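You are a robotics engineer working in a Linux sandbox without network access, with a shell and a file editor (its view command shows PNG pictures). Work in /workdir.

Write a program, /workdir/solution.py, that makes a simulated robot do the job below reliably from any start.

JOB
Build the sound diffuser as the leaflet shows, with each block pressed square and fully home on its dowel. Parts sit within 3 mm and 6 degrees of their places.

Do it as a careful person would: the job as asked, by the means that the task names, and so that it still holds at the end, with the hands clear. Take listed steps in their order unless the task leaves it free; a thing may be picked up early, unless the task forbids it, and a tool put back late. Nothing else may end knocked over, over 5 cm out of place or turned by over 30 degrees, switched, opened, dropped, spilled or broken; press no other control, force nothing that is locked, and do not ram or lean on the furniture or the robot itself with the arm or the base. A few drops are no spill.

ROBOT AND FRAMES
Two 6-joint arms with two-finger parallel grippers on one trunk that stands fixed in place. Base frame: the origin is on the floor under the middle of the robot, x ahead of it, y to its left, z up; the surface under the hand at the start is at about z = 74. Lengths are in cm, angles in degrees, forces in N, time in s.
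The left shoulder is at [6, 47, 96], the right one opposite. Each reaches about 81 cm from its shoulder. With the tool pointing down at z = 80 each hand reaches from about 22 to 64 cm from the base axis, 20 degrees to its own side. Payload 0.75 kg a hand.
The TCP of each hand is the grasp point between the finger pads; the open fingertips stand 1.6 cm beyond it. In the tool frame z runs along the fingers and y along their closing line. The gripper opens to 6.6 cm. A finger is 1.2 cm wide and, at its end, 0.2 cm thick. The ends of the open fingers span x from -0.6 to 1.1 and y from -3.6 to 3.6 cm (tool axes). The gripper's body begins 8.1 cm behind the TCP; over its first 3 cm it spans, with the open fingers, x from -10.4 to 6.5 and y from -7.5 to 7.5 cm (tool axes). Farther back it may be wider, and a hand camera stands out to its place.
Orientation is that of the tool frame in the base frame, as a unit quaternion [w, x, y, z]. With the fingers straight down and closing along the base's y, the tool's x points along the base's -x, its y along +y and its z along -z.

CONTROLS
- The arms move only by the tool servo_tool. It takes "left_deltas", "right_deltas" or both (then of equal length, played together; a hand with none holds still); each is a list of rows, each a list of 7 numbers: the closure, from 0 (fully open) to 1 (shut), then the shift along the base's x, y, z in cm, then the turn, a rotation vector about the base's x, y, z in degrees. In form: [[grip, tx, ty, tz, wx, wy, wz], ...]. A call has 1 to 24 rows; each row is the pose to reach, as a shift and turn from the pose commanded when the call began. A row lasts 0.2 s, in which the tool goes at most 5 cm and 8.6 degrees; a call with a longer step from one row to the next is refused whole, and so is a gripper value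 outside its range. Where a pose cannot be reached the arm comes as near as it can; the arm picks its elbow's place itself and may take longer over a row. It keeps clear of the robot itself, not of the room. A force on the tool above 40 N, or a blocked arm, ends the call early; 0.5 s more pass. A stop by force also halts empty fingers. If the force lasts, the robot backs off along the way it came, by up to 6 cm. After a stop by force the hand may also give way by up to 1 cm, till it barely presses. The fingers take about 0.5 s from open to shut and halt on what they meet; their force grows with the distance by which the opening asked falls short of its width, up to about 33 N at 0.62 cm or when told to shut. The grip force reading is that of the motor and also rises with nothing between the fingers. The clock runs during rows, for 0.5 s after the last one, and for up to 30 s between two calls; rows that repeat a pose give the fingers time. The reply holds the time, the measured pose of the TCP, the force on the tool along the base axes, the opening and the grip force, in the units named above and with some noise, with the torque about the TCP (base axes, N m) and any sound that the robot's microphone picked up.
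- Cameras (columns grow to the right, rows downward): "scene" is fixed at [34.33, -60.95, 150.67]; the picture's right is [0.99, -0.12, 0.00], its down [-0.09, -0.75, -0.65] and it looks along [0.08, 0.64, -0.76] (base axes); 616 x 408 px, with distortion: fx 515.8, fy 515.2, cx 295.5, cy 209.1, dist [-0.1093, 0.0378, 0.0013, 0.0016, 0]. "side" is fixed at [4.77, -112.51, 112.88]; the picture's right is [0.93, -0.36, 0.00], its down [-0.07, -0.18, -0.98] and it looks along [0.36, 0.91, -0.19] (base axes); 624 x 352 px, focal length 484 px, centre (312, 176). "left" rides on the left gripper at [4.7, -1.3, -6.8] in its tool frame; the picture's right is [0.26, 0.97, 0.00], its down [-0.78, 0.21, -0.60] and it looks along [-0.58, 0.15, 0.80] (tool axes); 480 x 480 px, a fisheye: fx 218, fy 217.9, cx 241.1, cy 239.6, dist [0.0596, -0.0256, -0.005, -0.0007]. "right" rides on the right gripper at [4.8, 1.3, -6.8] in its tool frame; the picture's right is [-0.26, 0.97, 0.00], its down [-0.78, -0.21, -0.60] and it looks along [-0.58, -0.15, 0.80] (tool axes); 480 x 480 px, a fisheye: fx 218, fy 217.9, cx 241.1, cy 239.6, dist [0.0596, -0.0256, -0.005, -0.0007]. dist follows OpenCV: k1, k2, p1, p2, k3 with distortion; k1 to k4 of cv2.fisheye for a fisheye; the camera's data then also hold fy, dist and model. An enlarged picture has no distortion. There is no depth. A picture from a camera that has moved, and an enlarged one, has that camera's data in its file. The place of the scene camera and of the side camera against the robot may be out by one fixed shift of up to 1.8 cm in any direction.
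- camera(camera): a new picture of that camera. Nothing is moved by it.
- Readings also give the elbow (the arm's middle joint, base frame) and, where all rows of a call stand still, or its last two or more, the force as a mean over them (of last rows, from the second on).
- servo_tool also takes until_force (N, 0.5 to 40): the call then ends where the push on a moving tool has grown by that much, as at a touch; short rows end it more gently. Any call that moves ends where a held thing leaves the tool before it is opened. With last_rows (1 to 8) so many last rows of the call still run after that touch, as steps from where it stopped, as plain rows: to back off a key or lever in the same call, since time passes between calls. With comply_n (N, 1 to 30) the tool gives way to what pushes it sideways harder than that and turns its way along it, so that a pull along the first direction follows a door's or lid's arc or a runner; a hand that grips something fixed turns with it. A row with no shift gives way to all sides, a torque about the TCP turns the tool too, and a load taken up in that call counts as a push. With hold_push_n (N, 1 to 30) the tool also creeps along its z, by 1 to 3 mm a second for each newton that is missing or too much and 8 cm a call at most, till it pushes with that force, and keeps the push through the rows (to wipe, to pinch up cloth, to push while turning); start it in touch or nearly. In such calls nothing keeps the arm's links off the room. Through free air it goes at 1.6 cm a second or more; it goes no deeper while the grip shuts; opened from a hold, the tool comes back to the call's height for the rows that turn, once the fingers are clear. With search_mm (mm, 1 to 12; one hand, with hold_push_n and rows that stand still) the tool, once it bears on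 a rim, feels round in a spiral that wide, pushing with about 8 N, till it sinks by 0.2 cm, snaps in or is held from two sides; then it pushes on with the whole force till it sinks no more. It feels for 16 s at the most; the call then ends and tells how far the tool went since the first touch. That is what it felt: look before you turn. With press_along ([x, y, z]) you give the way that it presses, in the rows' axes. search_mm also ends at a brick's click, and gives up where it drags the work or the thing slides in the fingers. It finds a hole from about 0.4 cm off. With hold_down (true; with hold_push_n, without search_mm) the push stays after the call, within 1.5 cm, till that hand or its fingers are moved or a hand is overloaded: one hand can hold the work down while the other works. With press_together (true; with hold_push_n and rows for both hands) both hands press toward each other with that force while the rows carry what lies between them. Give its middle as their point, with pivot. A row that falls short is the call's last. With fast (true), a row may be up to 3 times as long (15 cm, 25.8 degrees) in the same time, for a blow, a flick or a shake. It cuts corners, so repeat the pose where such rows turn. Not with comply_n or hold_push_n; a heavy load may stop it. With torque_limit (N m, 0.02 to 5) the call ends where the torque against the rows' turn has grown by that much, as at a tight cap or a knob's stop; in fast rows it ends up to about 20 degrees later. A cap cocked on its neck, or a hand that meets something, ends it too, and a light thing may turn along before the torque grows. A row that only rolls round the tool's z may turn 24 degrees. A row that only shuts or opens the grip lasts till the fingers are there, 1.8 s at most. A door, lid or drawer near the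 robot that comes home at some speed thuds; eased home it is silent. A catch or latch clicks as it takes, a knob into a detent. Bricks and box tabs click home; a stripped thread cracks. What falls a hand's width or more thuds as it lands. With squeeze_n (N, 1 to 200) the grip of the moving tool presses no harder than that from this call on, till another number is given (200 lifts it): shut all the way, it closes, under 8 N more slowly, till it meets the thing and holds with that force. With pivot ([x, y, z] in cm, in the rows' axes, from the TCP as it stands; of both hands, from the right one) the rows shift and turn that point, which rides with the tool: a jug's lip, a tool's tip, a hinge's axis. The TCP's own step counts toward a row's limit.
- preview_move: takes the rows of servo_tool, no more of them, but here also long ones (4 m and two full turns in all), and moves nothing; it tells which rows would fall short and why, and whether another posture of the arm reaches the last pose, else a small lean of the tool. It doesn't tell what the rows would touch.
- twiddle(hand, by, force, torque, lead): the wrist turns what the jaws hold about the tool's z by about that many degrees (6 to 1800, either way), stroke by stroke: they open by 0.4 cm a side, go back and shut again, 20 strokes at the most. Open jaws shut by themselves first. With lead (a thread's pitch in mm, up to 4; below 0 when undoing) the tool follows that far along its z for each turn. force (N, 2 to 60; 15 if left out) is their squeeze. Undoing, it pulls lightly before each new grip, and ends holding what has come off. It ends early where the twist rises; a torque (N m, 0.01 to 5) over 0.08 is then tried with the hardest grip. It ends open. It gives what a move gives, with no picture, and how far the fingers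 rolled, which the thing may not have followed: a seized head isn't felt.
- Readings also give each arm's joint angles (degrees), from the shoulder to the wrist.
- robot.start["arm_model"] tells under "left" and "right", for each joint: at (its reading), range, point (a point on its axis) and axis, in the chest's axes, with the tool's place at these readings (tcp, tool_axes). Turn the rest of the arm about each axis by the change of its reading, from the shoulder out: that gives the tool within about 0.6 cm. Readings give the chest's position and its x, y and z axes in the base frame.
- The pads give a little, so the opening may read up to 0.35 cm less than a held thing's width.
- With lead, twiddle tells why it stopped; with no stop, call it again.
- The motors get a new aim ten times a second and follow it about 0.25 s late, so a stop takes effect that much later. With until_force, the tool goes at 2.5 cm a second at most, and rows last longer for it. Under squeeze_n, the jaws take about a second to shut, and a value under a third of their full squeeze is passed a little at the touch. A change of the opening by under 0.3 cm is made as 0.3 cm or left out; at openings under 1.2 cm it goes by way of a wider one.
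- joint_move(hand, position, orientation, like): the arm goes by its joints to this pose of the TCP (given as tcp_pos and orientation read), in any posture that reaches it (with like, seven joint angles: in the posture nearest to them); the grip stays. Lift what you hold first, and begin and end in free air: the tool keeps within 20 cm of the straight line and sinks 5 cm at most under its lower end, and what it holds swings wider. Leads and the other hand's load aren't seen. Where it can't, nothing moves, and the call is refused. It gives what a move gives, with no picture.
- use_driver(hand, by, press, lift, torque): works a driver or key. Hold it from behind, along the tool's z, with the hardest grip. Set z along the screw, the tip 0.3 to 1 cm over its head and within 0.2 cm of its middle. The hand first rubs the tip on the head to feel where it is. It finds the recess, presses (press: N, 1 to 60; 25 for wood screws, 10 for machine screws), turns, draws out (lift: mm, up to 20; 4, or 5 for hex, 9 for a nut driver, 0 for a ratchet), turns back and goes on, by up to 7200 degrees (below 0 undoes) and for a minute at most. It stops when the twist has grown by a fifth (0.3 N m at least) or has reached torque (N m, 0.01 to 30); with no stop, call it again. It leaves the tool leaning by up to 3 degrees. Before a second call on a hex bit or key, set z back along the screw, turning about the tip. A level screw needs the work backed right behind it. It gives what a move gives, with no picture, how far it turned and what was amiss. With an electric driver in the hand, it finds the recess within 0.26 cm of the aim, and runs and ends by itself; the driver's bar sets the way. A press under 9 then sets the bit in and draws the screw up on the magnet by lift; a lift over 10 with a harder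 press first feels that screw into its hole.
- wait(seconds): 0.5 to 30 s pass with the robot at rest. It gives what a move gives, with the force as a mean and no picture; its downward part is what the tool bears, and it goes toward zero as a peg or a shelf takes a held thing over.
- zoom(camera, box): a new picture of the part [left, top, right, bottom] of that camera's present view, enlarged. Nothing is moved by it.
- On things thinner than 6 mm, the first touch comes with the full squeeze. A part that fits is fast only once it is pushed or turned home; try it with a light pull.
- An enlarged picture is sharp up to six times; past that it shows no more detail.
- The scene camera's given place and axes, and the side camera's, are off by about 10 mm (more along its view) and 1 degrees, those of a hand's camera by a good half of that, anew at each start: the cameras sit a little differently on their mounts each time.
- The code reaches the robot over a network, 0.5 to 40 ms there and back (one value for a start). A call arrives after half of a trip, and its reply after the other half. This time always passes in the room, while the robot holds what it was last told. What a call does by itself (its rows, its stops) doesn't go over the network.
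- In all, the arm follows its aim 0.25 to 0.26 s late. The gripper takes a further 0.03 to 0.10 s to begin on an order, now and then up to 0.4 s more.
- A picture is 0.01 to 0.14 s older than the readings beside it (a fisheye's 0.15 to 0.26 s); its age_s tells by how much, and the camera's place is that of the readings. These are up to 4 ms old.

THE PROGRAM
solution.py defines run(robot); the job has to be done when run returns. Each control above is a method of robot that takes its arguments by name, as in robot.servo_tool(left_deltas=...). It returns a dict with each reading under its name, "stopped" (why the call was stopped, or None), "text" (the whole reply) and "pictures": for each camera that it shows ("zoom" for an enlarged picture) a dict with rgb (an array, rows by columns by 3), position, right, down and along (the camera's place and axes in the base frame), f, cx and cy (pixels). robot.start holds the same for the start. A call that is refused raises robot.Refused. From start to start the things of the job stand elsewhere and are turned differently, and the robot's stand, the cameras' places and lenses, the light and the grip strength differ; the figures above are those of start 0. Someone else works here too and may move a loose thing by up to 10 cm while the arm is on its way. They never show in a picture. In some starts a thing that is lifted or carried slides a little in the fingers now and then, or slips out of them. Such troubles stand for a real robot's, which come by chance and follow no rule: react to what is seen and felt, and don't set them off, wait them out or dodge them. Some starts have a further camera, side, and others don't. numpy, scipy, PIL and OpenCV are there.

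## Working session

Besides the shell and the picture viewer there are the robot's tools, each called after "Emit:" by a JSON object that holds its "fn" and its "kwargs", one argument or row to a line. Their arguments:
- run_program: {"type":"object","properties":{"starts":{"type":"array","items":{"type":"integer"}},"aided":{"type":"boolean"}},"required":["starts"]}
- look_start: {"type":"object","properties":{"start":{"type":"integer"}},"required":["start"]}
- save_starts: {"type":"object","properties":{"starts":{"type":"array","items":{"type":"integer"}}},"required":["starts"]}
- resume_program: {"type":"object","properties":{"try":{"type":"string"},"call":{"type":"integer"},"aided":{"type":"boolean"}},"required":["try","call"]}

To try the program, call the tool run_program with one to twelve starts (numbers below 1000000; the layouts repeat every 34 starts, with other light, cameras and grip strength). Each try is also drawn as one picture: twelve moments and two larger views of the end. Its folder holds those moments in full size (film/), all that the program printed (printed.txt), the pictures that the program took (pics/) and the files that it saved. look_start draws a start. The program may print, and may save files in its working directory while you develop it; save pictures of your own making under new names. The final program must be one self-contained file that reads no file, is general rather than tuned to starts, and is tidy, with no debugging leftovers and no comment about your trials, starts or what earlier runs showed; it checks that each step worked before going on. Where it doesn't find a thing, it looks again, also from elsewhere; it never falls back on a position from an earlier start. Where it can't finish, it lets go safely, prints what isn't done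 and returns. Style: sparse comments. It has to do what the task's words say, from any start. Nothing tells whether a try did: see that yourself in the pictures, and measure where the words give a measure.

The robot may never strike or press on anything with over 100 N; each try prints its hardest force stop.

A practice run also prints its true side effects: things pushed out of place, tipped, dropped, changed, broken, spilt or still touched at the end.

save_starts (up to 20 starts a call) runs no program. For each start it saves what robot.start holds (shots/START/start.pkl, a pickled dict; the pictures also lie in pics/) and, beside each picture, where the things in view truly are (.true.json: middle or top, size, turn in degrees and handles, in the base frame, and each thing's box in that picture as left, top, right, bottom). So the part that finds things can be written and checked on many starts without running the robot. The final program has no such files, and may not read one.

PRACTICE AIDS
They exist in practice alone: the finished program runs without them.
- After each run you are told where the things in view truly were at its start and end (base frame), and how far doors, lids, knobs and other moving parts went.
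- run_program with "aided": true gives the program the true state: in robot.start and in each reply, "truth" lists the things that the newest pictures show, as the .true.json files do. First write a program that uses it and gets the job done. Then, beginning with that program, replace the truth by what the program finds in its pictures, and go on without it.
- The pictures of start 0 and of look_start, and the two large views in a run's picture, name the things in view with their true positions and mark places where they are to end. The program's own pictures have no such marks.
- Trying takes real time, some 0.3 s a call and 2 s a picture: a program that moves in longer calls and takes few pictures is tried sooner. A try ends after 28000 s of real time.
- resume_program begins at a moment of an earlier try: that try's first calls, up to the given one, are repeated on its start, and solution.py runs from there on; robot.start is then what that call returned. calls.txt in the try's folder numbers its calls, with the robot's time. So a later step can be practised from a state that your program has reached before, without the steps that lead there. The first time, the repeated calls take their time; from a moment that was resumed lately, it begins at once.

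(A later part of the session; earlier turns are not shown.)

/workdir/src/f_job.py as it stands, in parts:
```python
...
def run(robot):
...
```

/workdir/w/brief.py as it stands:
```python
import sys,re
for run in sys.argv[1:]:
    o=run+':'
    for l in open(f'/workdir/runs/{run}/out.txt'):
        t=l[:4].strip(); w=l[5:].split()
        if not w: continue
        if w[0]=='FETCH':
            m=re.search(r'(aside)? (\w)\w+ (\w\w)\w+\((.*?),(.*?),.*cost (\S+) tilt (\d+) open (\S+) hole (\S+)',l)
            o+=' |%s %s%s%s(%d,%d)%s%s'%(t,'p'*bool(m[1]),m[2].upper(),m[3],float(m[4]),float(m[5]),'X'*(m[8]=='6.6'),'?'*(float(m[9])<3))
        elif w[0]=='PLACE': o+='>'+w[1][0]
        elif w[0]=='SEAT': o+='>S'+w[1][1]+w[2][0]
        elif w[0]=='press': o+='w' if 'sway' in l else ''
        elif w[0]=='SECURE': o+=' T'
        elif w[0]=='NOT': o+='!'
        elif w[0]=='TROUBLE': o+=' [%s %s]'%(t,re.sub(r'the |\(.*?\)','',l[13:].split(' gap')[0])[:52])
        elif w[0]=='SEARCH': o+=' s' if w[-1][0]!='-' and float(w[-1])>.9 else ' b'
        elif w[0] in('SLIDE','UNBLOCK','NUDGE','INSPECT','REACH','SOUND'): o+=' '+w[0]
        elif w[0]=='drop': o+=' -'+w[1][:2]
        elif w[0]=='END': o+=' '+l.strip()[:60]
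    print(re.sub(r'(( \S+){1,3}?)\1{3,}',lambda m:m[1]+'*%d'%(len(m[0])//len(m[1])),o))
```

Emit:
{"fn": "run_program", "kwargs": {
  "starts": [10,11,12,13,14,16],
  "aided": true
}}

```text
start 10: the program ran to its end; ended at 1509 s after 963 calls; force stops 0; side effects: none; picture: runs/022_start10/film.png
truly, at the start (base frame, cm): diffuser board middle [49.0, -6.5, 75.7], turned -90.0 degrees; cream block middle [34.1, -12.2, 75.5], turned 83.0 degrees; cream block middle [38.9, -20.8, 75.5], turned 154.0 degrees; cream block middle [33.8, -0.5, 75.5], turned -90.0 degrees; cream block middle [50.5, 21.6, 75.5], turned -2.0 degrees; teal block middle [40.7, 11.3, 76.0], turned 142.0 degrees; teal block middle [52.0, 10.7, 76.0], turned -66.0 degrees; teal block middle [31.7, 9.9, 76.0], turned 73.0 degrees; orange block middle [59.4, 15.8, 76.0], turned 80.0 degrees; orange block middle [39.3, -31.8, 76.0], turned -121.0 degrees; orange block middle [31.7, 20.8, 76.0], turned 25.0 degrees; orange block middle [60.4, -21.3, 76.0], turned -158.0 degrees; brown block middle [51.9, -31.5, 76.0], turned -140.0 degrees; brown block middle [31.8, -30.7, 76.0], turned 92.0 degrees; brown block middle [51.2, -19.9, 76.0], turned -161.0 degrees; green plug middle [38.1, 25.5, 74.6], turned -90.0 degrees
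truly, at the end (base frame, cm): diffuser board middle [47.9, -27.4, 75.7], turned -79.0 degrees; cream block middle [55.2, -32.3, 77.5], turned 102.0 degrees; cream block middle [49.5, -25.0, 77.5], turned -79.0 degrees; cream block middle [46.3, -29.9, 77.5], turned -78.0 degrees; cream block middle [40.6, -22.5, 77.5], turned 12.0 degrees; teal block middle [44.7, -21.7, 79.0], turned -168.0 degrees; teal block middle [43.0, -34.7, 79.0], turned -169.0 degrees; teal block middle [50.4, -29.1, 79.0], turned -168.0 degrees; orange block middle [48.7, -20.9, 80.5], turned 11.0 degrees; orange block middle [54.4, -28.2, 80.5], turned -79.0 degrees; orange block middle [41.4, -26.6, 80.5], turned -169.0 degrees; orange block middle [47.1, -33.9, 80.5], turned 101.0 degrees; brown block middle [45.5, -25.8, 82.0], turned -168.0 degrees; brown block middle [53.6, -24.2, 82.0], turned -78.0 degrees; brown block middle [51.2, -33.1, 82.0], turned -78.0 degrees; blue plug middle [38.1, 38.0, 74.6], turned -90.0 degrees

start 11: the program ran to its end; ended at 1436 s after 924 calls; force stops 0; side effects: none; picture: runs/022_start11/film.png
truly, at the start (base frame, cm): diffuser board middle [48.9, -1.5, 75.7], turned -90.0 degrees; cream block middle [47.3, -32.5, 75.5], turned -174.0 degrees; cream block middle [44.0, -19.3, 75.5], turned -8.0 degrees; cream block middle [32.7, -10.6, 75.5], turned 7.0 degrees; cream block middle [33.8, 10.4, 75.5], turned 15.0 degrees; teal block middle [33.3, -25.8, 76.0], turned 129.0 degrees; teal block middle [60.5, 14.1, 76.0], turned -69.0 degrees; teal block middle [41.0, 18.1, 76.0], turned 99.0 degrees; orange block middle [52.0, 24.4, 76.0], turned -94.0 degrees; orange block middle [33.6, -3.6, 76.0],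 turned -116.0 degrees; orange block middle [32.9, 23.8, 76.0], turned -106.0 degrees; orange block middle [52.9, 16.0, 78.5], turned -87.0 degrees; brown block middle [61.2, -18.1, 76.0], turned 46.0 degrees; brown block middle [55.8, -31.9, 76.0], turned 108.0 degrees; brown block middle [63.2, -1.8, 76.0], turned -81.0 degrees; green plug middle [38.1, 30.5, 74.6], turned -90.0 degrees
truly, at the end (base frame, cm): diffuser board middle [37.7, -7.8, 75.7], turned -111.0 degrees; cream block middle [40.4, -6.6, 77.5], turned -111.0 degrees; cream block middle [41.3, -15.9, 77.5], turned -21.0 degrees; cream block middle [35.0, -9.0, 77.5], turned 69.0 degrees; cream block middle [34.2, 0.3, 77.5], turned 69.0 degrees; teal block middle [29.7, -11.3, 79.0], turned -109.0 degrees; teal block middle [38.9, -10.5, 79.0], turned 69.0 degrees; teal block middle [38.1, -1.3, 79.0], turned 158.0 degrees; orange block middle [33.5, -12.8, 80.5], turned -21.0 degrees; orange block middle [42.8, -12.0, 80.5], turned -21.0 degrees; orange block middle [41.9, -2.8, 80.5], turned -21.0 degrees; orange block middle [32.7, -3.6, 80.5], turned -111.0 degrees; brown block middle [44.3, -8.1, 82.0], turned 69.0 degrees; brown block middle [37.4, -14.4, 82.0], turned -22.0 degrees; brown block middle [36.6, -5.1, 82.0], turned -111.0 degrees; blue plug middle [38.1, 43.0, 74.6], turned -90.0 degrees

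start 12: the program ran to its end; ended at 1263 s after 828 calls; force stops 0; side effects: none; picture: runs/022_start12/film.png
truly, at the start (base frame, cm): diffuser board middle [48.9, -1.5, 75.7], turned -90.0 degrees; cream block middle [30.3, -19.2, 75.5], turned -142.0 degrees; cream block middle [51.1, -31.7, 75.5], turned 40.0 degrees; cream block middle [34.9, 0.3, 75.5], turned -6.0 degrees; cream block middle [54.8, 26.3, 75.5], turned -136.0 degrees; teal block middle [42.9, -28.1, 76.0], turned 115.0 degrees; teal block middle [41.4, 24.6, 76.0], turned 24.0 degrees; teal block middle [51.0, 16.5, 76.0], turned -166.0 degrees; orange block middle [67.3, 20.3, 76.0], turned 53.0 degrees; orange block middle [30.9, -8.5, 76.0], turned -90.0 degrees; orange block middle [32.2, 8.6, 76.0], turned -115.0 degrees; orange block middle [63.3, 3.1, 76.0], turned -86.0 degrees; brown block middle [39.4, -20.5, 76.0], turned 29.0 degrees; brown block middle [62.9, -14.4, 76.0], turned -92.0 degrees; brown block middle [58.0, -21.4, 76.0], turned 128.0 degrees; green plug middle [38.1, 30.5, 74.6], turned -90.0 degrees
truly, at the end (base frame, cm): diffuser board middle [35.8, 4.1, 75.7], turned -80.0 degrees; cream block middle [28.7, 9.1, 77.5], turned 11.0 degrees; cream block middle [43.1, -0.9, 77.5], turned 12.0 degrees; cream block middle [34.2, 1.7, 77.5], turned 10.0 degrees; cream block middle [37.6, 6.5, 77.5], turned -80.0 degrees; teal block middle [30.8, -3.1, 79.0], turned -80.0 degrees; teal block middle [38.3, 2.4, 79.0], turned -170.0 degrees; teal block middle [32.7, 9.9, 79.0], turned -170.0 degrees; orange block middle [36.8, 10.6, 80.5], turned -170.0 degrees; orange block middle [34.9, -2.4, 80.5], turned -168.0 degrees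; orange block middle [29.4, 5.0, 80.5], turned 101.0 degrees; orange block middle [42.4, 3.2, 80.5], turned 100.0 degrees; brown block middle [39.0, -1.7, 82.0], turned -169.0 degrees; brown block middle [41.6, 7.2, 82.0], turned -170.0 degrees; brown block middle [33.5, 5.8, 82.0], turned 101.0 degrees; blue plug middle [38.1, 43.0, 74.6], turned -90.0 degrees

start 13: the program ran to its end; ended at 1482 s after 913 calls; force stops 0; side effects: none; picture: runs/022_start13/film.png
truly, at the start (base frame, cm): diffuser board middle [52.4, -7.5, 75.7], turned -88.0 degrees; cream block middle [31.5, -19.5, 75.5], turned 50.0 degrees; cream block middle [48.4, -31.5, 75.5], turned -140.0 degrees; cream block middle [34.7, -8.9, 75.5], turned 119.0 degrees; cream block middle [34.8, 19.2, 75.5], turned -10.0 degrees; teal block middle [39.9, -30.7, 76.0], turned -33.0 degrees; teal block middle [31.1, 26.6, 76.0], turned -110.0 degrees; teal block middle [53.5, 19.5, 76.0], turned -72.0 degrees; orange block middle [62.1, 8.6, 76.0], turned 118.0 degrees; orange block middle [29.7, -30.0, 76.0], turned 56.0 degrees; orange block middle [35.2, 11.0, 76.0], turned -178.0 degrees; orange block middle [48.7, 9.8, 76.0], turned -14.0 degrees; brown block middle [63.1, -29.0, 76.0], turned -44.0 degrees; brown block middle [48.2, -22.1, 76.0], turned -179.0 degrees; brown block middle [36.4, -0.8, 76.0], turned 136.0 degrees; green plug middle [38.0, 25.5, 74.6], turned -90.0 degrees
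truly, at the end (base frame, cm): diffuser board middle [36.9, -7.2, 75.7], turned -79.0 degrees; cream block middle [38.6, -4.8, 77.5], turned -168.0 degrees; cream block middle [35.3, -9.6, 77.5], turned 11.0 degrees; cream block middle [44.3, -12.1, 77.5], turned 11.0 degrees; cream block middle [29.7, -2.3, 77.5], turned -79.0 degrees; teal block middle [39.4, -8.8, 79.0], turned -169.0 degrees; teal block middle [33.7, -1.5, 79.0], turned -169.0 degrees; teal block middle [32.0, -14.5, 79.0], turned 101.0 degrees; orange block middle [37.8, -0.7, 80.5], turned -169.0 degrees; orange block middle [36.1, -13.7, 80.5], turned 11.0 degrees; orange block middle [30.4, -6.4, 80.5], turned -79.0 degrees; orange block middle [43.5, -8.0, 80.5], turned 12.0 degrees; brown block middle [34.5, -5.6, 82.0], turned -79.0 degrees; brown block middle [40.2, -12.9, 82.0], turned 11.0 degrees; brown block middle [42.7, -4.0, 82.0], turned 10.0 degrees; blue plug middle [38.0, 38.0, 74.6], turned -90.0 degrees

start 14: the program ran to its end; ended at 1564 s after 968 calls; force stops 1, the hardest at 40 N; side effects: none; picture: runs/022_start14/film.png
truly, at the start (base frame, cm): diffuser board middle [56.5, -5.1, 75.7], turned 89.0 degrees; cream block middle [46.3, -21.1, 75.5], turned -5.0 degrees; cream block middle [55.9, -27.8, 75.5], turned -24.0 degrees; cream block middle [58.7, 20.8, 75.5], turned -45.0 degrees; cream block middle [34.6, -7.4, 75.5], turned -23.0 degrees; teal block middle [53.5, -20.4, 76.0], turned -161.0 degrees; teal block middle [37.0, 13.8, 76.0], turned -157.0 degrees; teal block middle [59.3, 9.2, 76.0], turned 138.0 degrees; orange block middle [68.8, 13.9, 76.0], turned 81.0 degrees; orange block middle [37.3, -30.4,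 76.0], turned 170.0 degrees; orange block middle [51.6, 11.1, 76.0], turned 21.0 degrees; orange block middle [42.6, -6.6, 76.0], turned 60.0 degrees; brown block middle [36.6, -17.9, 76.0], turned -22.0 degrees; brown block middle [65.3, -20.7, 76.0], turned -4.0 degrees; brown block middle [40.8, -0.1, 76.0], turned -154.0 degrees; green plug middle [43.1, 25.5, 74.6], turned -90.0 degrees
truly, at the end (base frame, cm): diffuser board middle [48.9, -24.7, 75.7], turned 111.0 degrees; cream block middle [40.9, -21.1, 77.5], turned -160.0 degrees; cream block middle [50.1, -22.1, 77.5], turned -69.0 degrees; cream block middle [56.9, -28.4, 77.5], turned -68.0 degrees; cream block middle [47.7, -27.4, 77.5], turned 21.0 degrees; teal block middle [46.2, -23.5, 79.0], turned -70.0 degrees; teal block middle [53.0, -29.8, 79.0], turned 109.0 degrees; teal block middle [52.5, -16.7, 79.0], turned -159.0 degrees; orange block middle [48.6, -18.2, 80.5], turned 110.0 degrees; orange block middle [55.4, -24.5, 80.5], turned 111.0 degrees; orange block middle [49.1, -31.3, 80.5], turned 21.0 degrees; orange block middle [42.3, -25.0, 80.5], turned 111.0 degrees; brown block middle [43.8, -28.9, 82.0], turned 111.0 degrees; brown block middle [51.5, -25.9, 82.0], turned -159.0 degrees; brown block middle [44.7, -19.6, 82.0], turned 20.0 degrees; blue plug middle [43.1, 38.0, 74.6], turned -90.0 degrees

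start 16: the program ran to its end; ended at 1392 s after 873 calls; force stops 0; side effects: none; picture: runs/022_start16/film.png
truly, at the start (base frame, cm): diffuser board middle [48.9, 8.5, 75.7], turned -90.0 degrees; cream block middle [35.8, -15.2, 75.5], turned 11.0 degrees; cream block middle [57.4, -18.4, 75.5], turned 80.0 degrees; cream block middle [33.0, 27.9, 75.5], turned -125.0 degrees; cream block middle [30.0, 39.8, 75.5], turned 88.0 degrees; teal block middle [30.3, -4.1, 76.0], turned -155.0 degrees; teal block middle [46.2, 24.0, 76.0], turned -9.0 degrees; teal block middle [55.9, 26.4, 76.0], turned -39.0 degrees; orange block middle [57.8, 35.7, 76.0], turned -163.0 degrees; orange block middle [44.2, -13.4, 76.0], turned -123.0 degrees; orange block middle [62.2, 15.8, 76.0], turned 76.0 degrees; orange block middle [34.6, 15.8, 76.0], turned -76.0 degrees; brown block middle [41.3, -4.5, 76.0], turned -176.0 degrees; brown block middle [63.0, -5.5, 76.0], turned 74.0 degrees; brown block middle [43.5, -22.1, 76.0], turned 9.0 degrees; green plug middle [38.1, 40.5, 74.6], turned -90.0 degrees
truly, at the end (base frame, cm): diffuser board middle [50.2, 17.8, 75.7], turned -94.0 degrees; cream block middle [44.5, 24.4, 77.5], turned 176.0 degrees; cream block middle [56.0, 11.1, 77.5], turned 176.0 degrees; cream block middle [52.5, 19.7, 77.5], turned -94.0 degrees; cream block middle [48.1, 15.9, 77.5], turned -4.0 degrees; teal block middle [48.7, 24.1, 79.0], turned 86.0 degrees; teal block middle [52.2, 15.5, 79.0], turned 176.0 degrees; teal block middle [43.6, 12.0, 79.0], turned 85.0 degrees; orange block middle [44.2, 20.3, 80.5], turned 85.0 degrees; orange block middle [56.3, 15.2, 80.5], turned -94.0 degrees;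 orange block middle [52.8, 23.8, 80.5], turned 85.0 degrees; orange block middle [47.7, 11.7, 80.5], turned 86.0 degrees; brown block middle [51.9, 11.4, 82.0], turned -94.0 degrees; brown block middle [56.6, 19.4, 82.0], turned -94.0 degrees; brown block middle [48.4, 20.0, 82.0], turned -4.0 degrees; green plug middle [38.1, 40.5, 74.6], turned -90.0 degrees
```

```bash
cd /workdir/w; cat > short.py <<'E'
import sys,re,subprocess
o=subprocess.run([sys.executable,'/workdir/w/brief.py',*sys.argv[1:]],capture_output=True,text=True).stdout
for l in o.splitlines():
    head,*parts=l.split(' |'); out=head
    for p in parts:
        if re.fullmatch(r'\d+ p?[LR]\w\w\(\S+\)X?(>[ul]|>S\d\d T)',p) or re.fullmatch(r'\d+ [LR]\w\w\(\S+\)X?\?',p): out+='.'
        else: out+=' |'+p+' '
    print(out)
E
python short.py $(cd ../runs; ls -d 022_*)
```

```text
022_start10:.. |123 pRbr(53,-31)?>l . |165 pRor(61,-20)>u -or s  |197 pRor(48,-42)?  |205 pRor(48,-42)X>l SLIDE [258 stopped in row 11 : held thing left tool; commanded ] b SLIDE b b . |338 Rcr(34,0)>S22w T  |389 Rcr(35,-11)>S03w T . |458 Rcr(35,-6)>S30w T ......... |819 Lor(32,21)>u -or  |851 Ror(41,-10)>S31w T ... |1076 Ror(47,-44)>l>l ... |1239 Rbr(49,-8)>S01 [1257 block or board has shifted]>S13 T .... |1443 Rbr(49,-8)>S21 T INSPECT 1509 END cpu 108 steps 107 pending [] 
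022_start11:. |102 pRor(33,-3)>l SLIDE b -cr b .... |326 Lte(40,18)>S20w T ..... |598 Lor(52,15)>S31w T  |660 Lor(32,23)>u>u ..... |926 Rbr(55,-32) b b>u  |962 Rbr(52,-14) [974 stopped in row 5 : held thing left tool; commanded p] -br s s .. |1072 Rbr(50,-23)>u [1087 stopped in row 10 : held thing left tool; commanded ] -br s .. |1143 Rbr(49,-22)>S01 [1163 stopped in row 6 : held thing left tool; commanded p] -br -br s s ..... |1369 Rbr(50,-19)>S21 T INSPECT 1436 END cpu 121 steps 104 pending [] 
022_start12:. |93 pLor(31,8)?>l  |114 pRor(30,-8)>l SLIDE b b . |225 Lcr(33,20)>S22w T ... |423 Rte(42,-28)>S33w T ... |601 Lor(51,8)>S31w T . |690 Ror(53,-8)>S23w T -br ........... |1184 Lbr(50,6)>S01 T INSPECT 1263 END cpu 103 steps 86 pending [] 
022_start13: -br s*4. |134 pRbr(36,0)?>l  |161 pLcr(34,-8)>u SLIDE [208 stopped in row 14 : held thing left tool; commanded ] b SLIDE b b  |237 Rcr(54,-31)>S11w T ....... |588 Lte(30,27)>S20w T  |656 Lte(53,20)  |663 Lte(53,20)X -te ...... |789 Lor(62,9)>S10w T ............. |1405 Rbr(42,-23)>S21 T INSPECT 1482 END cpu 104 steps 102 pending [] 
022_start14: |74 pRor(37,-30) [96 stopped in row 5 : force on tool passed its limit at]>l [103 block has left fingers] -or s*4  |119 pRbr(36,-18)?>l .... |248 pLbr(40,0)?>l . |316 pRbr(65,-20)>l SLIDE b b .. |456 Rcr(35,-23)>S03w T ... |639 Lte(36,14)>u -or . |734 Lte(59,9) -or -or -or>l . |800 Rte(43,-8)>S33 -crw T ............... |1454 Rbr(44,-49)>u>u  |1488 Rbr(49,-5)>S21 T INSPECT 1564 END cpu 109 steps 110 pending [] 
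022_start16:... |160 pLor(62,16)X>l SLIDE [208 stopped in row 5 : held thing left tool; commanded p] b .. |311 Lcr(35,-14)>S30w T .... |520 Lte(35,30)>S20w T ........ |940 Ror(44,-12) b*5>u b ........ |1320 Lbr(42,2)>S01 T INSPECT 1392 END cpu 116 steps 96 pending [] 
```

Emit:
{"fn": "run_program", "kwargs": {
  "starts": [17,18,19,20,21,22,23,24],
  "aided": true
}}

```text
start 17: the program ran to its end; ended at 487 s after 298 calls; force stops 1, the hardest at 42 N; side effects: none; picture: runs/023_start17/film.png
truly, at the start (base frame, cm): diffuser board middle [48.9, -11.5, 75.7], turned -90.0 degrees; cream block middle [31.1, -7.8, 75.5], turned -12.0 degrees; cream block middle [67.1, -34.0, 75.5], turned 33.0 degrees; cream block middle [31.5, 1.0, 75.5], turned -23.0 degrees; cream block middle [61.0, 16.9, 75.5], turned 67.0 degrees; teal block middle [44.9, -42.1, 76.0], turned 79.0 degrees; teal block middle [32.4, 11.1, 76.0], turned -83.0 degrees; teal block middle [63.5, -3.6, 76.0], turned 92.0 degrees; orange block middle [40.5, 14.6, 76.0], turned 144.0 degrees; orange block middle [45.7, -31.6, 76.0], turned 112.0 degrees; orange block middle [43.0, 5.1, 76.0], turned -162.0 degrees; orange block middle [53.9, 8.1, 76.0], turned -112.0 degrees; brown block middle [32.0, -33.0, 76.0], turned 122.0 degrees; brown block middle [30.3, -18.4, 76.0], turned -117.0 degrees; brown block middle [58.6, -27.5, 76.0], turned 63.0 degrees; green plug middle [38.1, 20.5, 74.6], turned -90.0 degrees
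truly, at the end (base frame, cm): diffuser board middle [50.5, -27.9, 75.7], turned -81.0 degrees; cream block middle [57.7, -33.1, 77.5], turned 99.0 degrees; cream block middle [67.9, -34.0, 75.5], turned 2.0 degrees; cream block middle [52.3, -25.5, 77.5], turned -81.0 degrees; cream block middle [48.9, -30.3, 77.5], turned 100.0 degrees; teal block middle [48.3, -47.6, 76.0], turned 52.0 degrees; teal block middle [32.4, 11.1, 76.0], turned -83.0 degrees; teal block middle [63.5, -3.6, 76.0], turned 92.0 degrees; orange block middle [40.5, 14.6, 76.0], turned 144.0 degrees; orange block middle [37.9, -48.9, 76.0], turned -85.0 degrees; orange block middle [43.0, 5.1, 76.0], turned -162.0 degrees; orange block middle [53.9, 8.1, 76.0], turned -112.0 degrees; brown block middle [32.0, -33.0, 76.0], turned 122.0 degrees; brown block middle [30.3, -18.4, 76.0], turned -117.0 degrees; brown block middle [31.3, -52.9, 76.0], turned -84.0 degrees; blue plug middle [38.1, 33.0, 74.6], turned -90.0 degrees
Not done: no block is seated in row 1 column 2, row 1 column 3, row 2 column 1, row 2 column 3, row 2 column 4, row 3 column 1, row 3 column 2, row 3 column 4, row 4 column 1, row 4 column 2, row 4 column 4

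start 18: the program ran to its end; ended at 1427 s after 910 calls; force stops 0; side effects: none; picture: runs/023_start18/film.png
truly, at the start (base frame, cm): diffuser board middle [45.7, -2.1, 75.7], turned -85.0 degrees; cream block middle [39.5, -26.2, 75.5], turned -121.0 degrees; cream block middle [33.1, -16.9, 75.5], turned -102.0 degrees; cream block middle [41.1, 13.5, 75.5], turned 9.0 degrees; cream block middle [39.5, 24.0, 75.5], turned -163.0 degrees; teal block middle [50.4, -31.8, 76.0], turned -127.0 degrees; teal block middle [33.2, 12.9, 76.0], turned -164.0 degrees; teal block middle [52.7, 25.8, 76.0], turned 151.0 degrees; orange block middle [61.6, 5.5, 76.0], turned 115.0 degrees; orange block middle [43.7, -18.2, 76.0], turned -157.0 degrees; orange block middle [30.2, -2.9, 76.0], turned -94.0 degrees; orange block middle [50.0, 13.1, 76.0], turned 11.0 degrees; brown block middle [62.3, -23.0, 76.0], turned -31.0 degrees; brown block middle [64.3, -10.5, 80.0], turned 171.0 degrees; brown block middle [52.0, -17.6, 76.0], turned -129.0 degrees; green plug middle [38.1, 30.5, 74.6], turned -90.0 degrees
truly, at the end (base frame, cm): diffuser board middle [36.5, -8.1, 75.7], turned -82.0 degrees; cream block middle [29.5, -2.8, 77.5], turned 8.0 degrees; cream block middle [34.8, -10.4, 77.5], turned 8.0 degrees; cream block middle [38.3, -5.7, 77.5], turned 8.0 degrees; cream block middle [43.6, -13.4, 77.5], turned -172.0 degrees; teal block middle [38.9, -9.8, 79.0], turned -172.0 degrees; teal block middle [33.6, -2.2, 79.0], turned -172.0 degrees; teal block middle [31.2, -15.1, 79.0], turned -173.0 degrees; orange block middle [37.7, -1.6, 80.5], turned -172.0 degrees; orange block middle [30.1, -6.9, 80.5], turned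 -82.0 degrees; orange block middle [35.3, -14.5, 80.5], turned -173.0 degrees; orange block middle [43.0, -9.3, 80.5], turned -83.0 degrees; brown block middle [34.2, -6.3, 82.0], turned 8.0 degrees; brown block middle [42.4, -5.1, 82.0], turned -83.0 degrees; brown block middle [39.5, -13.9, 82.0], turned -82.0 degrees; blue plug middle [38.1, 43.0, 74.6], turned -90.0 degrees

start 19: the program ran to its end; ended at 1433 s after 893 calls; force stops 2, the hardest at 40 N; side effects: none; picture: runs/023_start19/film.png
truly, at the start (base frame, cm): diffuser board middle [48.7, 2.8, 75.7], turned -92.0 degrees; cream block middle [38.4, -24.0, 75.5], turned 86.0 degrees; cream block middle [33.6, -16.1, 75.5], turned -3.0 degrees; cream block middle [57.5, 18.7, 75.5], turned -29.0 degrees; cream block middle [31.6, 36.2, 75.5], turned -82.0 degrees; teal block middle [63.5, -7.9, 76.0], turned -19.0 degrees; teal block middle [60.7, 27.2, 76.0], turned -169.0 degrees; teal block middle [33.4, 10.4, 76.0], turned 19.0 degrees; orange block middle [48.3, 17.7, 76.0], turned 161.0 degrees; orange block middle [55.5, -24.8, 76.0], turned 1.0 degrees; orange block middle [35.4, 20.2, 76.0], turned -175.0 degrees; orange block middle [32.2, -4.0, 76.0], turned -83.0 degrees; brown block middle [57.6, -16.3, 76.0], turned -15.0 degrees; brown block middle [31.0, -28.7, 76.0], turned -88.0 degrees; brown block middle [46.0, -19.9, 76.0], turned -103.0 degrees; green plug middle [38.1, 30.5, 74.6], turned -90.0 degrees
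truly, at the end (base frame, cm): diffuser board middle [38.2, 4.4, 75.7], turned -79.0 degrees; cream block middle [45.5, -0.6, 77.5], turned 101.0 degrees; cream block middle [31.0, 9.4, 77.5], turned 101.0 degrees; cream block middle [36.6, 2.0, 77.5], turned 10.0 degrees; cream block middle [39.9, 6.8, 77.5], turned -170.0 degrees; teal block middle [40.7, 2.7, 79.0], turned -80.0 degrees; teal block middle [33.3, -2.9, 79.0], turned 101.0 degrees; teal block middle [35.1, 10.1, 79.0], turned 11.0 degrees; orange block middle [44.8, 3.5, 80.5], turned 102.0 degrees; orange block middle [39.2, 10.9, 80.5], turned 11.0 degrees; orange block middle [31.8, 5.3, 80.5], turned 12.0 degrees; orange block middle [37.4, -2.1, 80.5], turned -78.0 degrees; brown block middle [44.0, 7.6, 82.0], turned -78.0 degrees; brown block middle [35.9, 6.1, 82.0], turned -170.0 degrees; brown block middle [41.5, -1.3, 82.0], turned -169.0 degrees; blue plug middle [38.1, 43.0, 74.6], turned -90.0 degrees

start 20: the program ran to its end; ended at 1660 s after 1022 calls; force stops 1, the hardest at 40 N; side effects: none; picture: runs/023_start20/film.png
truly, at the start (base frame, cm): diffuser board middle [53.9, 3.5, 75.7], turned -90.0 degrees; cream block middle [50.5, -26.2, 75.5], turned 98.0 degrees; cream block middle [39.4, 4.2, 75.5], turned -11.0 degrees; cream block middle [56.9, 25.8, 75.5], turned -14.0 degrees; cream block middle [68.5, 26.2, 75.5], turned -173.0 degrees; teal block middle [50.8, -18.2, 76.0], turned -81.0 degrees; teal block middle [38.2, 12.0, 76.0], turned 104.0 degrees; teal block middle [50.0, 22.9, 76.0], turned -107.0 degrees; orange block middle [40.6, 28.8, 76.0], turned 134.0 degrees; orange block middle [38.7, -15.1, 76.0], turned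 64.0 degrees; orange block middle [49.6, 31.3, 76.0], turned -18.0 degrees; orange block middle [41.0, 21.9, 76.0], turned 151.0 degrees; brown block middle [38.1, -26.3, 76.0], turned -19.0 degrees; brown block middle [69.6, 12.9, 76.0], turned -86.0 degrees; brown block middle [66.7, -14.4, 76.0], turned -134.0 degrees; green plug middle [42.5, 38.3, 74.6], turned -99.0 degrees
truly, at the end (base frame, cm): diffuser board middle [40.8, 11.8, 75.7], turned -78.0 degrees; cream block middle [48.3, 7.0, 77.5], turned 102.0 degrees; cream block middle [39.3, 9.4, 77.5], turned 13.0 degrees; cream block middle [42.5, 14.3, 77.5], turned 102.0 degrees; cream block middle [33.5, 16.6, 77.5], turned 12.0 degrees; teal block middle [36.1, 4.4, 79.0], turned -168.0 degrees; teal block middle [37.6, 17.5, 79.0], turned -78.0 degrees; teal block middle [43.3, 10.2, 79.0], turned -167.0 degrees; orange block middle [40.2, 5.3, 80.5], turned -168.0 degrees; orange block middle [34.4, 12.6, 80.5], turned -77.0 degrees; orange block middle [41.6, 18.4, 80.5], turned -77.0 degrees; orange block middle [47.4, 11.1, 80.5], turned -167.0 degrees; brown block middle [38.4, 13.4, 82.0], turned -167.0 degrees; brown block middle [44.2, 6.2, 82.0], turned 12.0 degrees; brown block middle [46.5, 15.2, 82.0], turned -78.0 degrees; green plug middle [42.5, 38.3, 74.6], turned -99.0 degrees

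start 21: the program ran to its end; ended at 1836 s after 1162 calls; force stops 2, the hardest at 40 N; side effects: none; picture: runs/023_start21/film.png
truly, at the start (base frame, cm): diffuser board middle [58.2, 4.1, 75.7], turned -81.0 degrees; cream block middle [42.9, -26.9, 75.5], turned -17.0 degrees; cream block middle [35.3, -7.3, 75.5], turned -148.0 degrees; cream block middle [35.9, 3.0, 75.5], turned 59.0 degrees; cream block middle [65.3, 30.1, 75.5], turned 39.0 degrees; teal block middle [40.6, 11.0, 76.0], turned -177.0 degrees; teal block middle [34.9, 33.5, 76.0], turned 168.0 degrees; teal block middle [35.9, 21.0, 76.0], turned -111.0 degrees; orange block middle [53.6, 27.2, 76.0], turned 72.0 degrees; orange block middle [51.3, -26.6, 76.0], turned -96.0 degrees; orange block middle [44.1, 23.8, 76.0], turned 47.0 degrees; orange block middle [62.8, 20.5, 78.5], turned -69.0 degrees; brown block middle [46.8, -12.5, 76.0], turned -159.0 degrees; brown block middle [40.1, -20.5, 76.0], turned 157.0 degrees; brown block middle [61.3, -18.0, 76.0], turned 118.0 degrees; green plug middle [43.1, 35.5, 74.6], turned -90.0 degrees
truly, at the end (base frame, cm): diffuser board middle [42.1, -18.5, 75.7], turned -84.0 degrees; cream block middle [40.3, -20.7, 77.5], turned 97.0 degrees; cream block middle [35.3, -12.9, 77.5], turned -173.0 degrees; cream block middle [44.0, -16.2, 77.5], turned -83.0 degrees; cream block middle [49.0, -24.0, 77.5], turned 7.0 degrees; teal block middle [36.6, -25.3, 79.0], turned 96.0 degrees; teal block middle [44.4, -20.3, 79.0], turned 96.0 degrees; teal block middle [39.4, -12.5, 79.0], turned 97.0 degrees; orange block middle [43.5, -12.0, 80.5], turned 96.0 degrees; orange block middle [48.5, -19.8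, 80.5], turned 97.0 degrees; orange block middle [40.7, -24.9, 80.5], turned 97.0 degrees; orange block middle [35.7, -17.1, 80.5], turned -173.0 degrees; brown block middle [44.8, -24.4, 82.0], turned -175.0 degrees; brown block middle [48.1, -15.7, 82.0], turned -174.0 degrees; brown block middle [39.8, -16.6, 82.0], turned 96.0 degrees; blue plug middle [43.1, 44.0, 74.6], turned -90.0 degrees

start 22: the program ran to its end; ended at 1660 s after 1049 calls; force stops 1, the hardest at 48 N; side effects: none; picture: runs/023_start22/film.png
truly, at the start (base frame, cm): diffuser board middle [56.7, 4.2, 75.7], turned -94.0 degrees; cream block middle [34.8, -15.6, 75.5], turned -13.0 degrees; cream block middle [37.5, 9.5, 75.5], turned 135.0 degrees; cream block middle [36.0, 24.7, 75.5], turned -114.0 degrees; cream block middle [38.6, 16.9, 75.5], turned -118.0 degrees; teal block middle [41.5, -10.8, 76.0], turned -82.0 degrees; teal block middle [61.9, 28.3, 76.0], turned 135.0 degrees; teal block middle [49.8, 20.1, 76.0], turned -174.0 degrees; orange block middle [45.5, 30.2, 76.0], turned 98.0 degrees; orange block middle [45.1, -17.2, 76.0], turned -180.0 degrees; orange block middle [36.8, 35.5, 76.0], turned 37.0 degrees; orange block middle [64.0, 18.3, 78.5], turned -79.0 degrees; brown block middle [62.3, -20.6, 76.0], turned -28.0 degrees; brown block middle [60.6, -10.9, 76.0], turned -10.0 degrees; brown block middle [36.5, -1.5, 76.0], turned -86.0 degrees; green plug middle [43.1, 35.5, 74.6], turned -90.0 degrees
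truly, at the end (base frame, cm): diffuser board middle [41.8, -12.5, 75.7], turned -94.0 degrees; cream block middle [39.6, -14.4, 77.5], turned 86.0 degrees; cream block middle [36.0, -5.8, 77.5], turned 87.0 degrees; cream block middle [44.0, -10.5, 77.5], turned -4.0 degrees; cream block middle [47.6, -19.1, 77.5], turned -94.0 degrees; teal block middle [43.7, -14.7, 79.0], turned -4.0 degrees; teal block middle [35.2, -18.2, 79.0], turned 176.0 degrees; teal block middle [40.2, -6.1, 79.0], turned 176.0 degrees; orange block middle [44.3, -6.4, 80.5], turned -4.0 degrees; orange block middle [39.3, -18.5, 80.5], turned -4.0 degrees; orange block middle [47.9, -14.9, 80.5], turned -4.0 degrees; orange block middle [35.7, -10.0, 80.5], turned 176.0 degrees; brown block middle [48.2, -10.8, 82.0], turned 176.0 degrees; brown block middle [43.5, -18.8, 82.0], turned 176.0 degrees; brown block middle [39.9, -10.2, 82.0], turned 176.0 degrees; blue plug middle [43.1, 44.0, 74.6], turned -90.0 degrees

start 23: the program ran to its end; ended at 1348 s after 847 calls; force stops 1, the hardest at 40 N; side effects: none; picture: runs/023_start23/film.png
truly, at the start (base frame, cm): diffuser board middle [48.9, -1.5, 75.7], turned -90.0 degrees; cream block middle [49.0, -16.9, 75.5], turned 40.0 degrees; cream block middle [34.9, -15.1, 75.5], turned 28.0 degrees; cream block middle [56.6, 25.5, 75.5], turned -163.0 degrees; cream block middle [30.4, 24.6, 75.5], turned 23.0 degrees; teal block middle [64.5, -8.0, 76.0], turned 98.0 degrees; teal block middle [30.5, 36.0, 76.0], turned -124.0 degrees; teal block middle [48.6, 14.2, 76.0], turned 47.0 degrees; orange block middle [62.7, 12.9, 76.0], turned 46.0 degrees; orange block middle [31.9, -5.4, 76.0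], turned 45.0 degrees; orange block middle [40.8, 20.1, 76.0], turned 82.0 degrees; orange block middle [32.9, 6.1, 76.0], turned 51.0 degrees; brown block middle [41.0, -27.6, 76.0], turned -57.0 degrees; brown block middle [48.8, -27.9, 76.0], turned -50.0 degrees; brown block middle [59.8, -27.0, 76.0], turned -11.0 degrees; green plug middle [38.1, 30.5, 74.6], turned -90.0 degrees
truly, at the end (base frame, cm): diffuser board middle [47.7, -28.1, 75.7], turned -64.0 degrees; cream block middle [46.8, -30.8, 77.5], turned 26.0 degrees; cream block middle [48.7, -25.3, 77.5], turned 117.0 degrees; cream block middle [39.4, -25.2, 77.5], turned 26.0 degrees; cream block middle [56.1, -30.9, 77.5], turned -155.0 degrees; teal block middle [44.9, -36.4, 79.0], turned 27.0 degrees; teal block middle [50.5, -29.0, 79.0], turned -64.0 degrees; teal block middle [43.1, -23.4, 79.0], turned 26.0 degrees; orange block middle [41.2, -28.9, 80.5], turned 26.0 degrees; orange block middle [48.6, -34.6, 80.5], turned 117.0 degrees; orange block middle [54.2, -27.2, 80.5], turned 116.0 degrees; orange block middle [46.9, -21.6, 80.5], turned 117.0 degrees; brown block middle [36.7, -15.0, 76.0], turned -159.0 degrees; brown block middle [49.3, -46.8, 76.0], turned 79.0 degrees; brown block middle [45.0, -27.1, 82.0], turned -154.0 degrees; blue plug middle [38.1, 43.0, 74.6], turned -90.0 degrees
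Not done: no block is seated in row 1 column 2, row 2 column 4

start 24: the program ran to its end; ended at 1424 s after 875 calls; force stops 0; side effects: none; picture: runs/023_start24/film.png
truly, at the start (base frame, cm): diffuser board middle [57.1, 5.7, 75.7], turned 122.0 degrees; cream block middle [45.5, -12.6, 75.5], turned 63.0 degrees; cream block middle [56.6, -12.0, 75.5], turned -82.0 degrees; cream block middle [38.5, 7.9, 75.5], turned 13.0 degrees; cream block middle [37.1, 18.8, 75.5], turned -119.0 degrees; teal block middle [34.8, -27.1, 76.0], turned 79.0 degrees; teal block middle [35.4, 28.4, 77.0], turned -85.0 degrees; teal block middle [69.0, 24.0, 76.0], turned 80.0 degrees; orange block middle [48.0, 24.0, 76.0], turned -171.0 degrees; orange block middle [38.8, -20.2, 76.0], turned -62.0 degrees; orange block middle [37.9, 0.3, 76.0], turned -171.0 degrees; orange block middle [63.4, 31.9, 76.0], turned -4.0 degrees; brown block middle [67.2, -17.2, 76.0], turned 17.0 degrees; brown block middle [47.0, -20.9, 76.0], turned 126.0 degrees; brown block middle [35.8, -9.4, 76.0], turned -42.0 degrees; green plug middle [43.1, 35.5, 74.6], turned -90.0 degrees
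truly, at the end (base frame, cm): diffuser board middle [49.5, 20.9, 75.7], turned 121.0 degrees; cream block middle [58.0, 18.8, 77.5], turned 32.0 degrees; cream block middle [40.9, 23.0, 77.5], turned -149.0 degrees; cream block middle [48.8, 18.0, 77.5], turned 31.0 degrees; cream block middle [50.2, 23.7, 77.5], turned -149.0 degrees; teal block middle [51.6, 29.4, 79.0], turned -149.0 degrees; teal block middle [46.6, 21.6, 79.0], turned -149.0 degrees; teal block middle [54.5, 16.6, 79.0], turned -150.0 degrees; orange block middle [43.1, 19.5, 80.5], turned 31.0 degrees; orange block middle [48.1, 27.3, 80.5], turned 121.0 degrees; orange block middle [50.9, 14.5, 80.5], turned 31.0 degrees; orange block middle [55.9, 22.3, 80.5], turned 121.0 degrees; brown block middle [52.3, 20.2, 82.0], turned -57.0 degrees; brown block middle [44.5, 25.1, 82.0], turned 121.0 degrees; brown block middle [45.2, 15.9, 82.0], turned -149.0 degrees; green plug middle [43.1, 39.5, 74.6], turned -90.0 degrees
```

```bash
cd /workdir/w; python short.py $(cd ../runs; ls -d 023_*); tail -n 45 ../runs/023_start17/out.txt | cut -c1-200; echo; tail -n 40 ../runs/023_start23/out.txt | cut -c1-200
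```

```text
023_start17: s*6.. |162 pRbr(58,-27)>l SLIDE b b  |226 Rcr(31,-8)>S03w T  |278 Rcr(31,0)>S11w T . |351 Rcr(37,-5)>S22 [373 block or board has shifted]>S22w -cr T  |411 Rcr(67,-34)X [426 stopped in row 6 : held thing left tool; commanded p] -cr s UNBLOCK NUDGE*15 s UNBLOCK 487 END cpu 50 steps 59 pending [(0, 1), (0, 2), (1, 0), (1, 
023_start18: -or s*5 |101 pRcr(33,-16) b b>u .. |181 pRbr(52,-17)>l SLIDE b b . |276 Rcr(32,-25)>S22w T .......... |703 Rte(35,9)>S33w T ........ |1136 Rbr(64,-10)>S01w T .... |1351 Rbr(52,-9)>S21 T INSPECT 1427 END cpu 107 steps 101 pending [] 
023_start19: -or s*8. |139 pLte(33,10)?>l  |166 pLte(31,1)?>l SLIDE [199 stopped in row 11 : held thing left tool; commanded ] b . |252 Lcr(57,19)>S22 T SLIDE [310 stopped in row 10 : held thing left tool; commanded ] b ...... |436 Lte(51,24)>S20w T ... |623 Rte(36,-42)>S12w [665 block or board has shifted]>S12ww T . |749 Ror(42,-32)>S23ww T ............ |1343 Lbr(38,-14)>S01 T INSPECT 1433 END cpu 107 steps 100 pending [] 
023_start20: -te.... |191 pLor(49,31)X? ..... |303 pLte(34,21)>u SLIDE [354 stopped in row 8 : held thing left tool; commanded p] b SLIDE b -or b  |385 Lcr(37,-4)>S11w T  |435 Lcr(59,28)>S22w T -br  |484 Lcr(68,26)>S30w T ..... |782 Lte(55,20)>S20w T .. |937 Ror(38,-15) -or -or>l s s .... |1173 Ror(48,-11) [1188 hand met something on its way down] .... |1341 Lbr(42,-4)>S21w T .... |1572 Lbr(44,-2)>S13 T INSPECT 1660 END cpu 138 steps 110 pending [] 
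023_start21: |73 pRbr(40,-20)?>l ... |177 pRbr(61,-18)X -cr [195 stopped in row 5 : held thing left tool; commanded p] -br b b .. |281 pLcr(37,-6)>u SLIDE [330 stopped in row 14 : held thing left tool; commanded ] b SLIDE b b . |417 Lcr(57,18) [433 hand met something on its way down] -cr .. |505 Lcr(65,30) [517 hand met something on its way down] -cr .. |590 Lcr(45,16) -or [602 hand met something on its way down] -cr s s  |612 Lcr(46,16) -cr ... |717 Rte(44,-2)>S33w T  |777 Lte(36,21)>S20w [815 block or board has shifted]>S20ww [836 block or board has shifted]>S20ww [858 block or board has shifted]>S20ww [880 block or board has shifted]>S20ww [902 block or board has shifted]>u . |972 Lte(35,33)>l [994 block met something on its way down]>l .. |1088 Lor(63,20) [1101 hand met something on its way down]  |1102 Lor(63,20) -or  |1110 Lor(63,20) -or  |1115 Lor(63,20) [1120 hand met something on its way down]  |1122 Lor(63,20) [1132 hand met something on its way down] -or  |1134 Lor(63,20) [1140 hand met something on its way down]  |1141 Lor(63,20) [1150 hand met something on its way down]  |1152 Lor(63,20)>u [1178 block met something on its way down]>u . |1250 Ror(57,-49) -or  |1256 Ror(56,-49)>u -cr  |1280 Ror(43,0)>S02w T  |1339 Lor(53,27) -or  |1352 Lor(54,26) -or  |1357 Lor(54,27) [1363 stopped in row 7 : force on tool passed its limit at] -or ... |1489 Ror(45,-2)>S23w T  |1554 Rbr(42,-48) b b>u .... |1768 Rbr(48,-34)>S01 T INSPECT 1836 END cpu 135 steps 133 pending [] 
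023_start22:.... |194 pLcr(34,-15)>u SLIDE [248 stopped in row 12 : held thing left tool; commanded ] b  |255 pRbr(62,-20) -br>l s s SLIDE [295 stopped in row 10 : held thing left tool; commanded ] b SLIDE b b  |341 Lcr(37,9)>S30w -br T . |407 Rcr(36,6)>S22w T ... |569 Rcr(37,6)>S03w T ...... |892 Lor(64,18)>S31ww [938 block or board has shifted]>S31ww [966 block or board has shifted]>S31ww [994 block or board has shifted]>u . |1066 Lor(36,35) [1082 stopped in row 5 : force on tool passed its limit at] ..... |1291 Ror(48,-31) b>S23 T ...... |1582 Rbr(46,-29)>S01 T INSPECT 1660 END cpu 114 steps 111 pending [] 
023_start23: s... |163 pRbr(59,-27)>l SLIDE [200 stopped in row 17 : held thing left tool; commanded ] b SLIDE [231 board is not between fingers] SLIDE b b -cr  |259 Rcr(34,-15)>S11w T  |307 Rcr(31,-24)>S22w T ... |456 Rcr(44,0)>S30w T .... |657 Rte(39,-13)>S12ww T .............. |1315 Rbr(37,-40) b*64>l 1348 END cpu 100 steps 156 pending [(0, 1), (1, 3)] 
023_start24:. |112 pLor(47,24)>u SLIDE b b .... |320 Lcr(36,9)>S03 -tew -te T ..... |607 Lte(68,24)X>S20w T ... |772 Lor(47,2)>S23w T ......... |1278 Rbr(67,-17)>l REACH [1301 a pose is out of reach]>l . |1341 Lbr(43,0)>S21 T INSPECT 1424 END cpu 103 steps 90 pending [] 
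 446 NUDGE cream(68.1,-34.2,75.5)
 446 SEARCH 0 [4, 3, 4, 3] board 2.5
 450    v083 c277 r n14 sup 0.93/437 slack 0.04/0.09
 450 UNBLOCK cream inf
 450 NUDGE cream(68.1,-34.2,75.5)
 450 SEARCH 0 [4, 3, 4, 3] board 2.5
 453    v084 c279 r n14 sup 0.96/243 slack 0.02/0.05
 453 UNBLOCK cream inf
 453 NUDGE cream(68.1,-34.2,75.5)
 453 SEARCH 0 [4, 3, 4, 3] board 2.5
 456    v085 c281 r n14 sup 0.84/150 slack 0.04/0.07
 456 UNBLOCK cream inf
 456 NUDGE cream(68.1,-34.2,75.5)
 456 SEARCH 0 [4, 3, 4, 3] board 2.5
 459    v086 c283 r n14 sup 0.88/257 slack 0.06/0.11
 459 UNBLOCK cream inf
 459 NUDGE cream(68.0,-34.2,75.5)
 459 SEARCH 0 [4, 3, 4, 3] board 2.5
 463    v087 c285 r n14 sup 0.87/212 slack 0.02/0.07
 463 UNBLOCK cream inf
 463 NUDGE cream(68.0,-34.2,75.5)
 463 SEARCH 0 [4, 3, 4, 3] board 2.5
 466    v088 c287 r n14 sup 0.91/175 slack 0.02/0.06
 466 UNBLOCK cream inf
 466 NUDGE cream(68.0,-34.2,75.5)
 466 SEARCH 0 [4, 3, 4, 3] board 2.5
 469    v089 c289 r n14 sup 0.92/323 slack 0.04/0.10
 469 UNBLOCK cream inf
 469 NUDGE cream(68.0,-34.2,75.5)
 469 SEARCH 0 [4, 3, 4, 3] board 2.5
 472    v090 c291 r n14 sup 0.88/262 slack 0.07/0.16
 472 UNBLOCK cream inf
 472 NUDGE cream(68.0,-34.2,75.5)
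 472 SEARCH 0 [4, 3, 4, 3] board 2.5
 475    v091 c293 r n14 sup 0.84/443 slack 0.03/0.04
 475 UNBLOCK cream inf
 475 NUDGE cream(68.0,-34.2,75.5)
 475 SEARCH 0 [4, 3, 4, 3] board 2.5
 478    v092 c295 r n14 sup 0.87/269 slack 0.02/0.02
 478 UNBLOCK cream inf
 478 NUDGE cream(68.1,-34.2,75.5)
 478 SEARCH 0 [4, 3, 4, 3] board 2.5
 482    v093 c297 r n14 sup 0.84/222 slack 0.01/0.04
 482 UNBLOCK cream inf
 487 END cpu 50 steps 59 pending [(0, 1), (0, 2), (1, 0), (1, 2), (1, 3), (2, 0), (2, 1), (2, 3), (3, 0), (3, 1), (3, 3)]

1328 SEARCH 29 [4, 3, 4, 3] board 0.2
1328 SEARCH 30 [4, 3, 4, 3] board 0.2
1328 SEARCH 31 [4, 3, 4, 3] board 0.2
1328 SEARCH 32 [4, 3, 4, 3] board 0.2
1328 SEARCH 33 [4, 3, 4, 3] board 0.2
1328 SEARCH 34 [4, 3, 4, 3] board 0.2
1328 SEARCH 35 [4, 3, 4, 3] board 0.2
1328 SEARCH 36 [4, 3, 4, 3] board 0.2
1328 SEARCH 37 [4, 3, 4, 3] board 0.2
1328 SEARCH 38 [4, 3, 4, 3] board 0.2
1328 SEARCH 39 [4, 3, 4, 3] board 0.2
1328 SEARCH 40 [4, 3, 4, 3] board 0.2
1328 SEARCH 41 [4, 3, 4, 3] board 0.2
1328 SEARCH 42 [4, 3, 4, 3] board 0.2
1328 SEARCH 43 [4, 3, 4, 3] board 0.2
1328 SEARCH 44 [4, 3, 4, 3] board 0.2
1328 SEARCH 45 [4, 3, 4, 3] board 0.2
1328 SEARCH 46 [4, 3, 4, 3] board 0.2
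1328 SEARCH 47 [4, 3, 4, 3] board 0.2
1328 SEARCH 48 [4, 3, 4, 3] board 0.2
1328 SEARCH 49 [4, 3, 4, 3] board 0.2
1328 SEARCH 50 [4, 3, 4, 3] board 0.2
1328 SEARCH 51 [4, 3, 4, 3] board 0.2
1328 SEARCH 52 [4, 3, 4, 3] board 0.2
1328 SEARCH 53 [4, 3, 4, 3] board 0.2
1328 SEARCH 54 [4, 3, 4, 3] board 0.2
1328 SEARCH 55 [4, 3, 4, 3] board 0.2
1328 SEARCH 56 [4, 3, 4, 3] board 0.2
1328 SEARCH 57 [4, 3, 4, 3] board 0.2
1328 SEARCH 58 [4, 3, 4, 3] board 0.2
1328 SEARCH 59 [4, 3, 4, 3] board 0.2
1328 SEARCH 60 [4, 3, 4, 3] board 0.2
1328 SEARCH 61 [4, 3, 4, 3] board 0.2
1328 SEARCH 62 [4, 3, 4, 3] board 0.2
1328 SEARCH 63 [4, 3, 4, 3] board 0.2
1328 PLACE lying [ 36.76 -15.08] 0 tilt 1
1339    v232 c842 r n14 sup 0.70/147 slack 0.04/0.02 load 0.97 [ 0.04 -0.04  0.35]
1341       line miss [-0.03  0.    0.18]
1344    v233 c846 r n14 sup 0.83/332 slack 0.04/0.09
1348 END cpu 100 steps 156 pending [(0, 1), (1, 3)]
```

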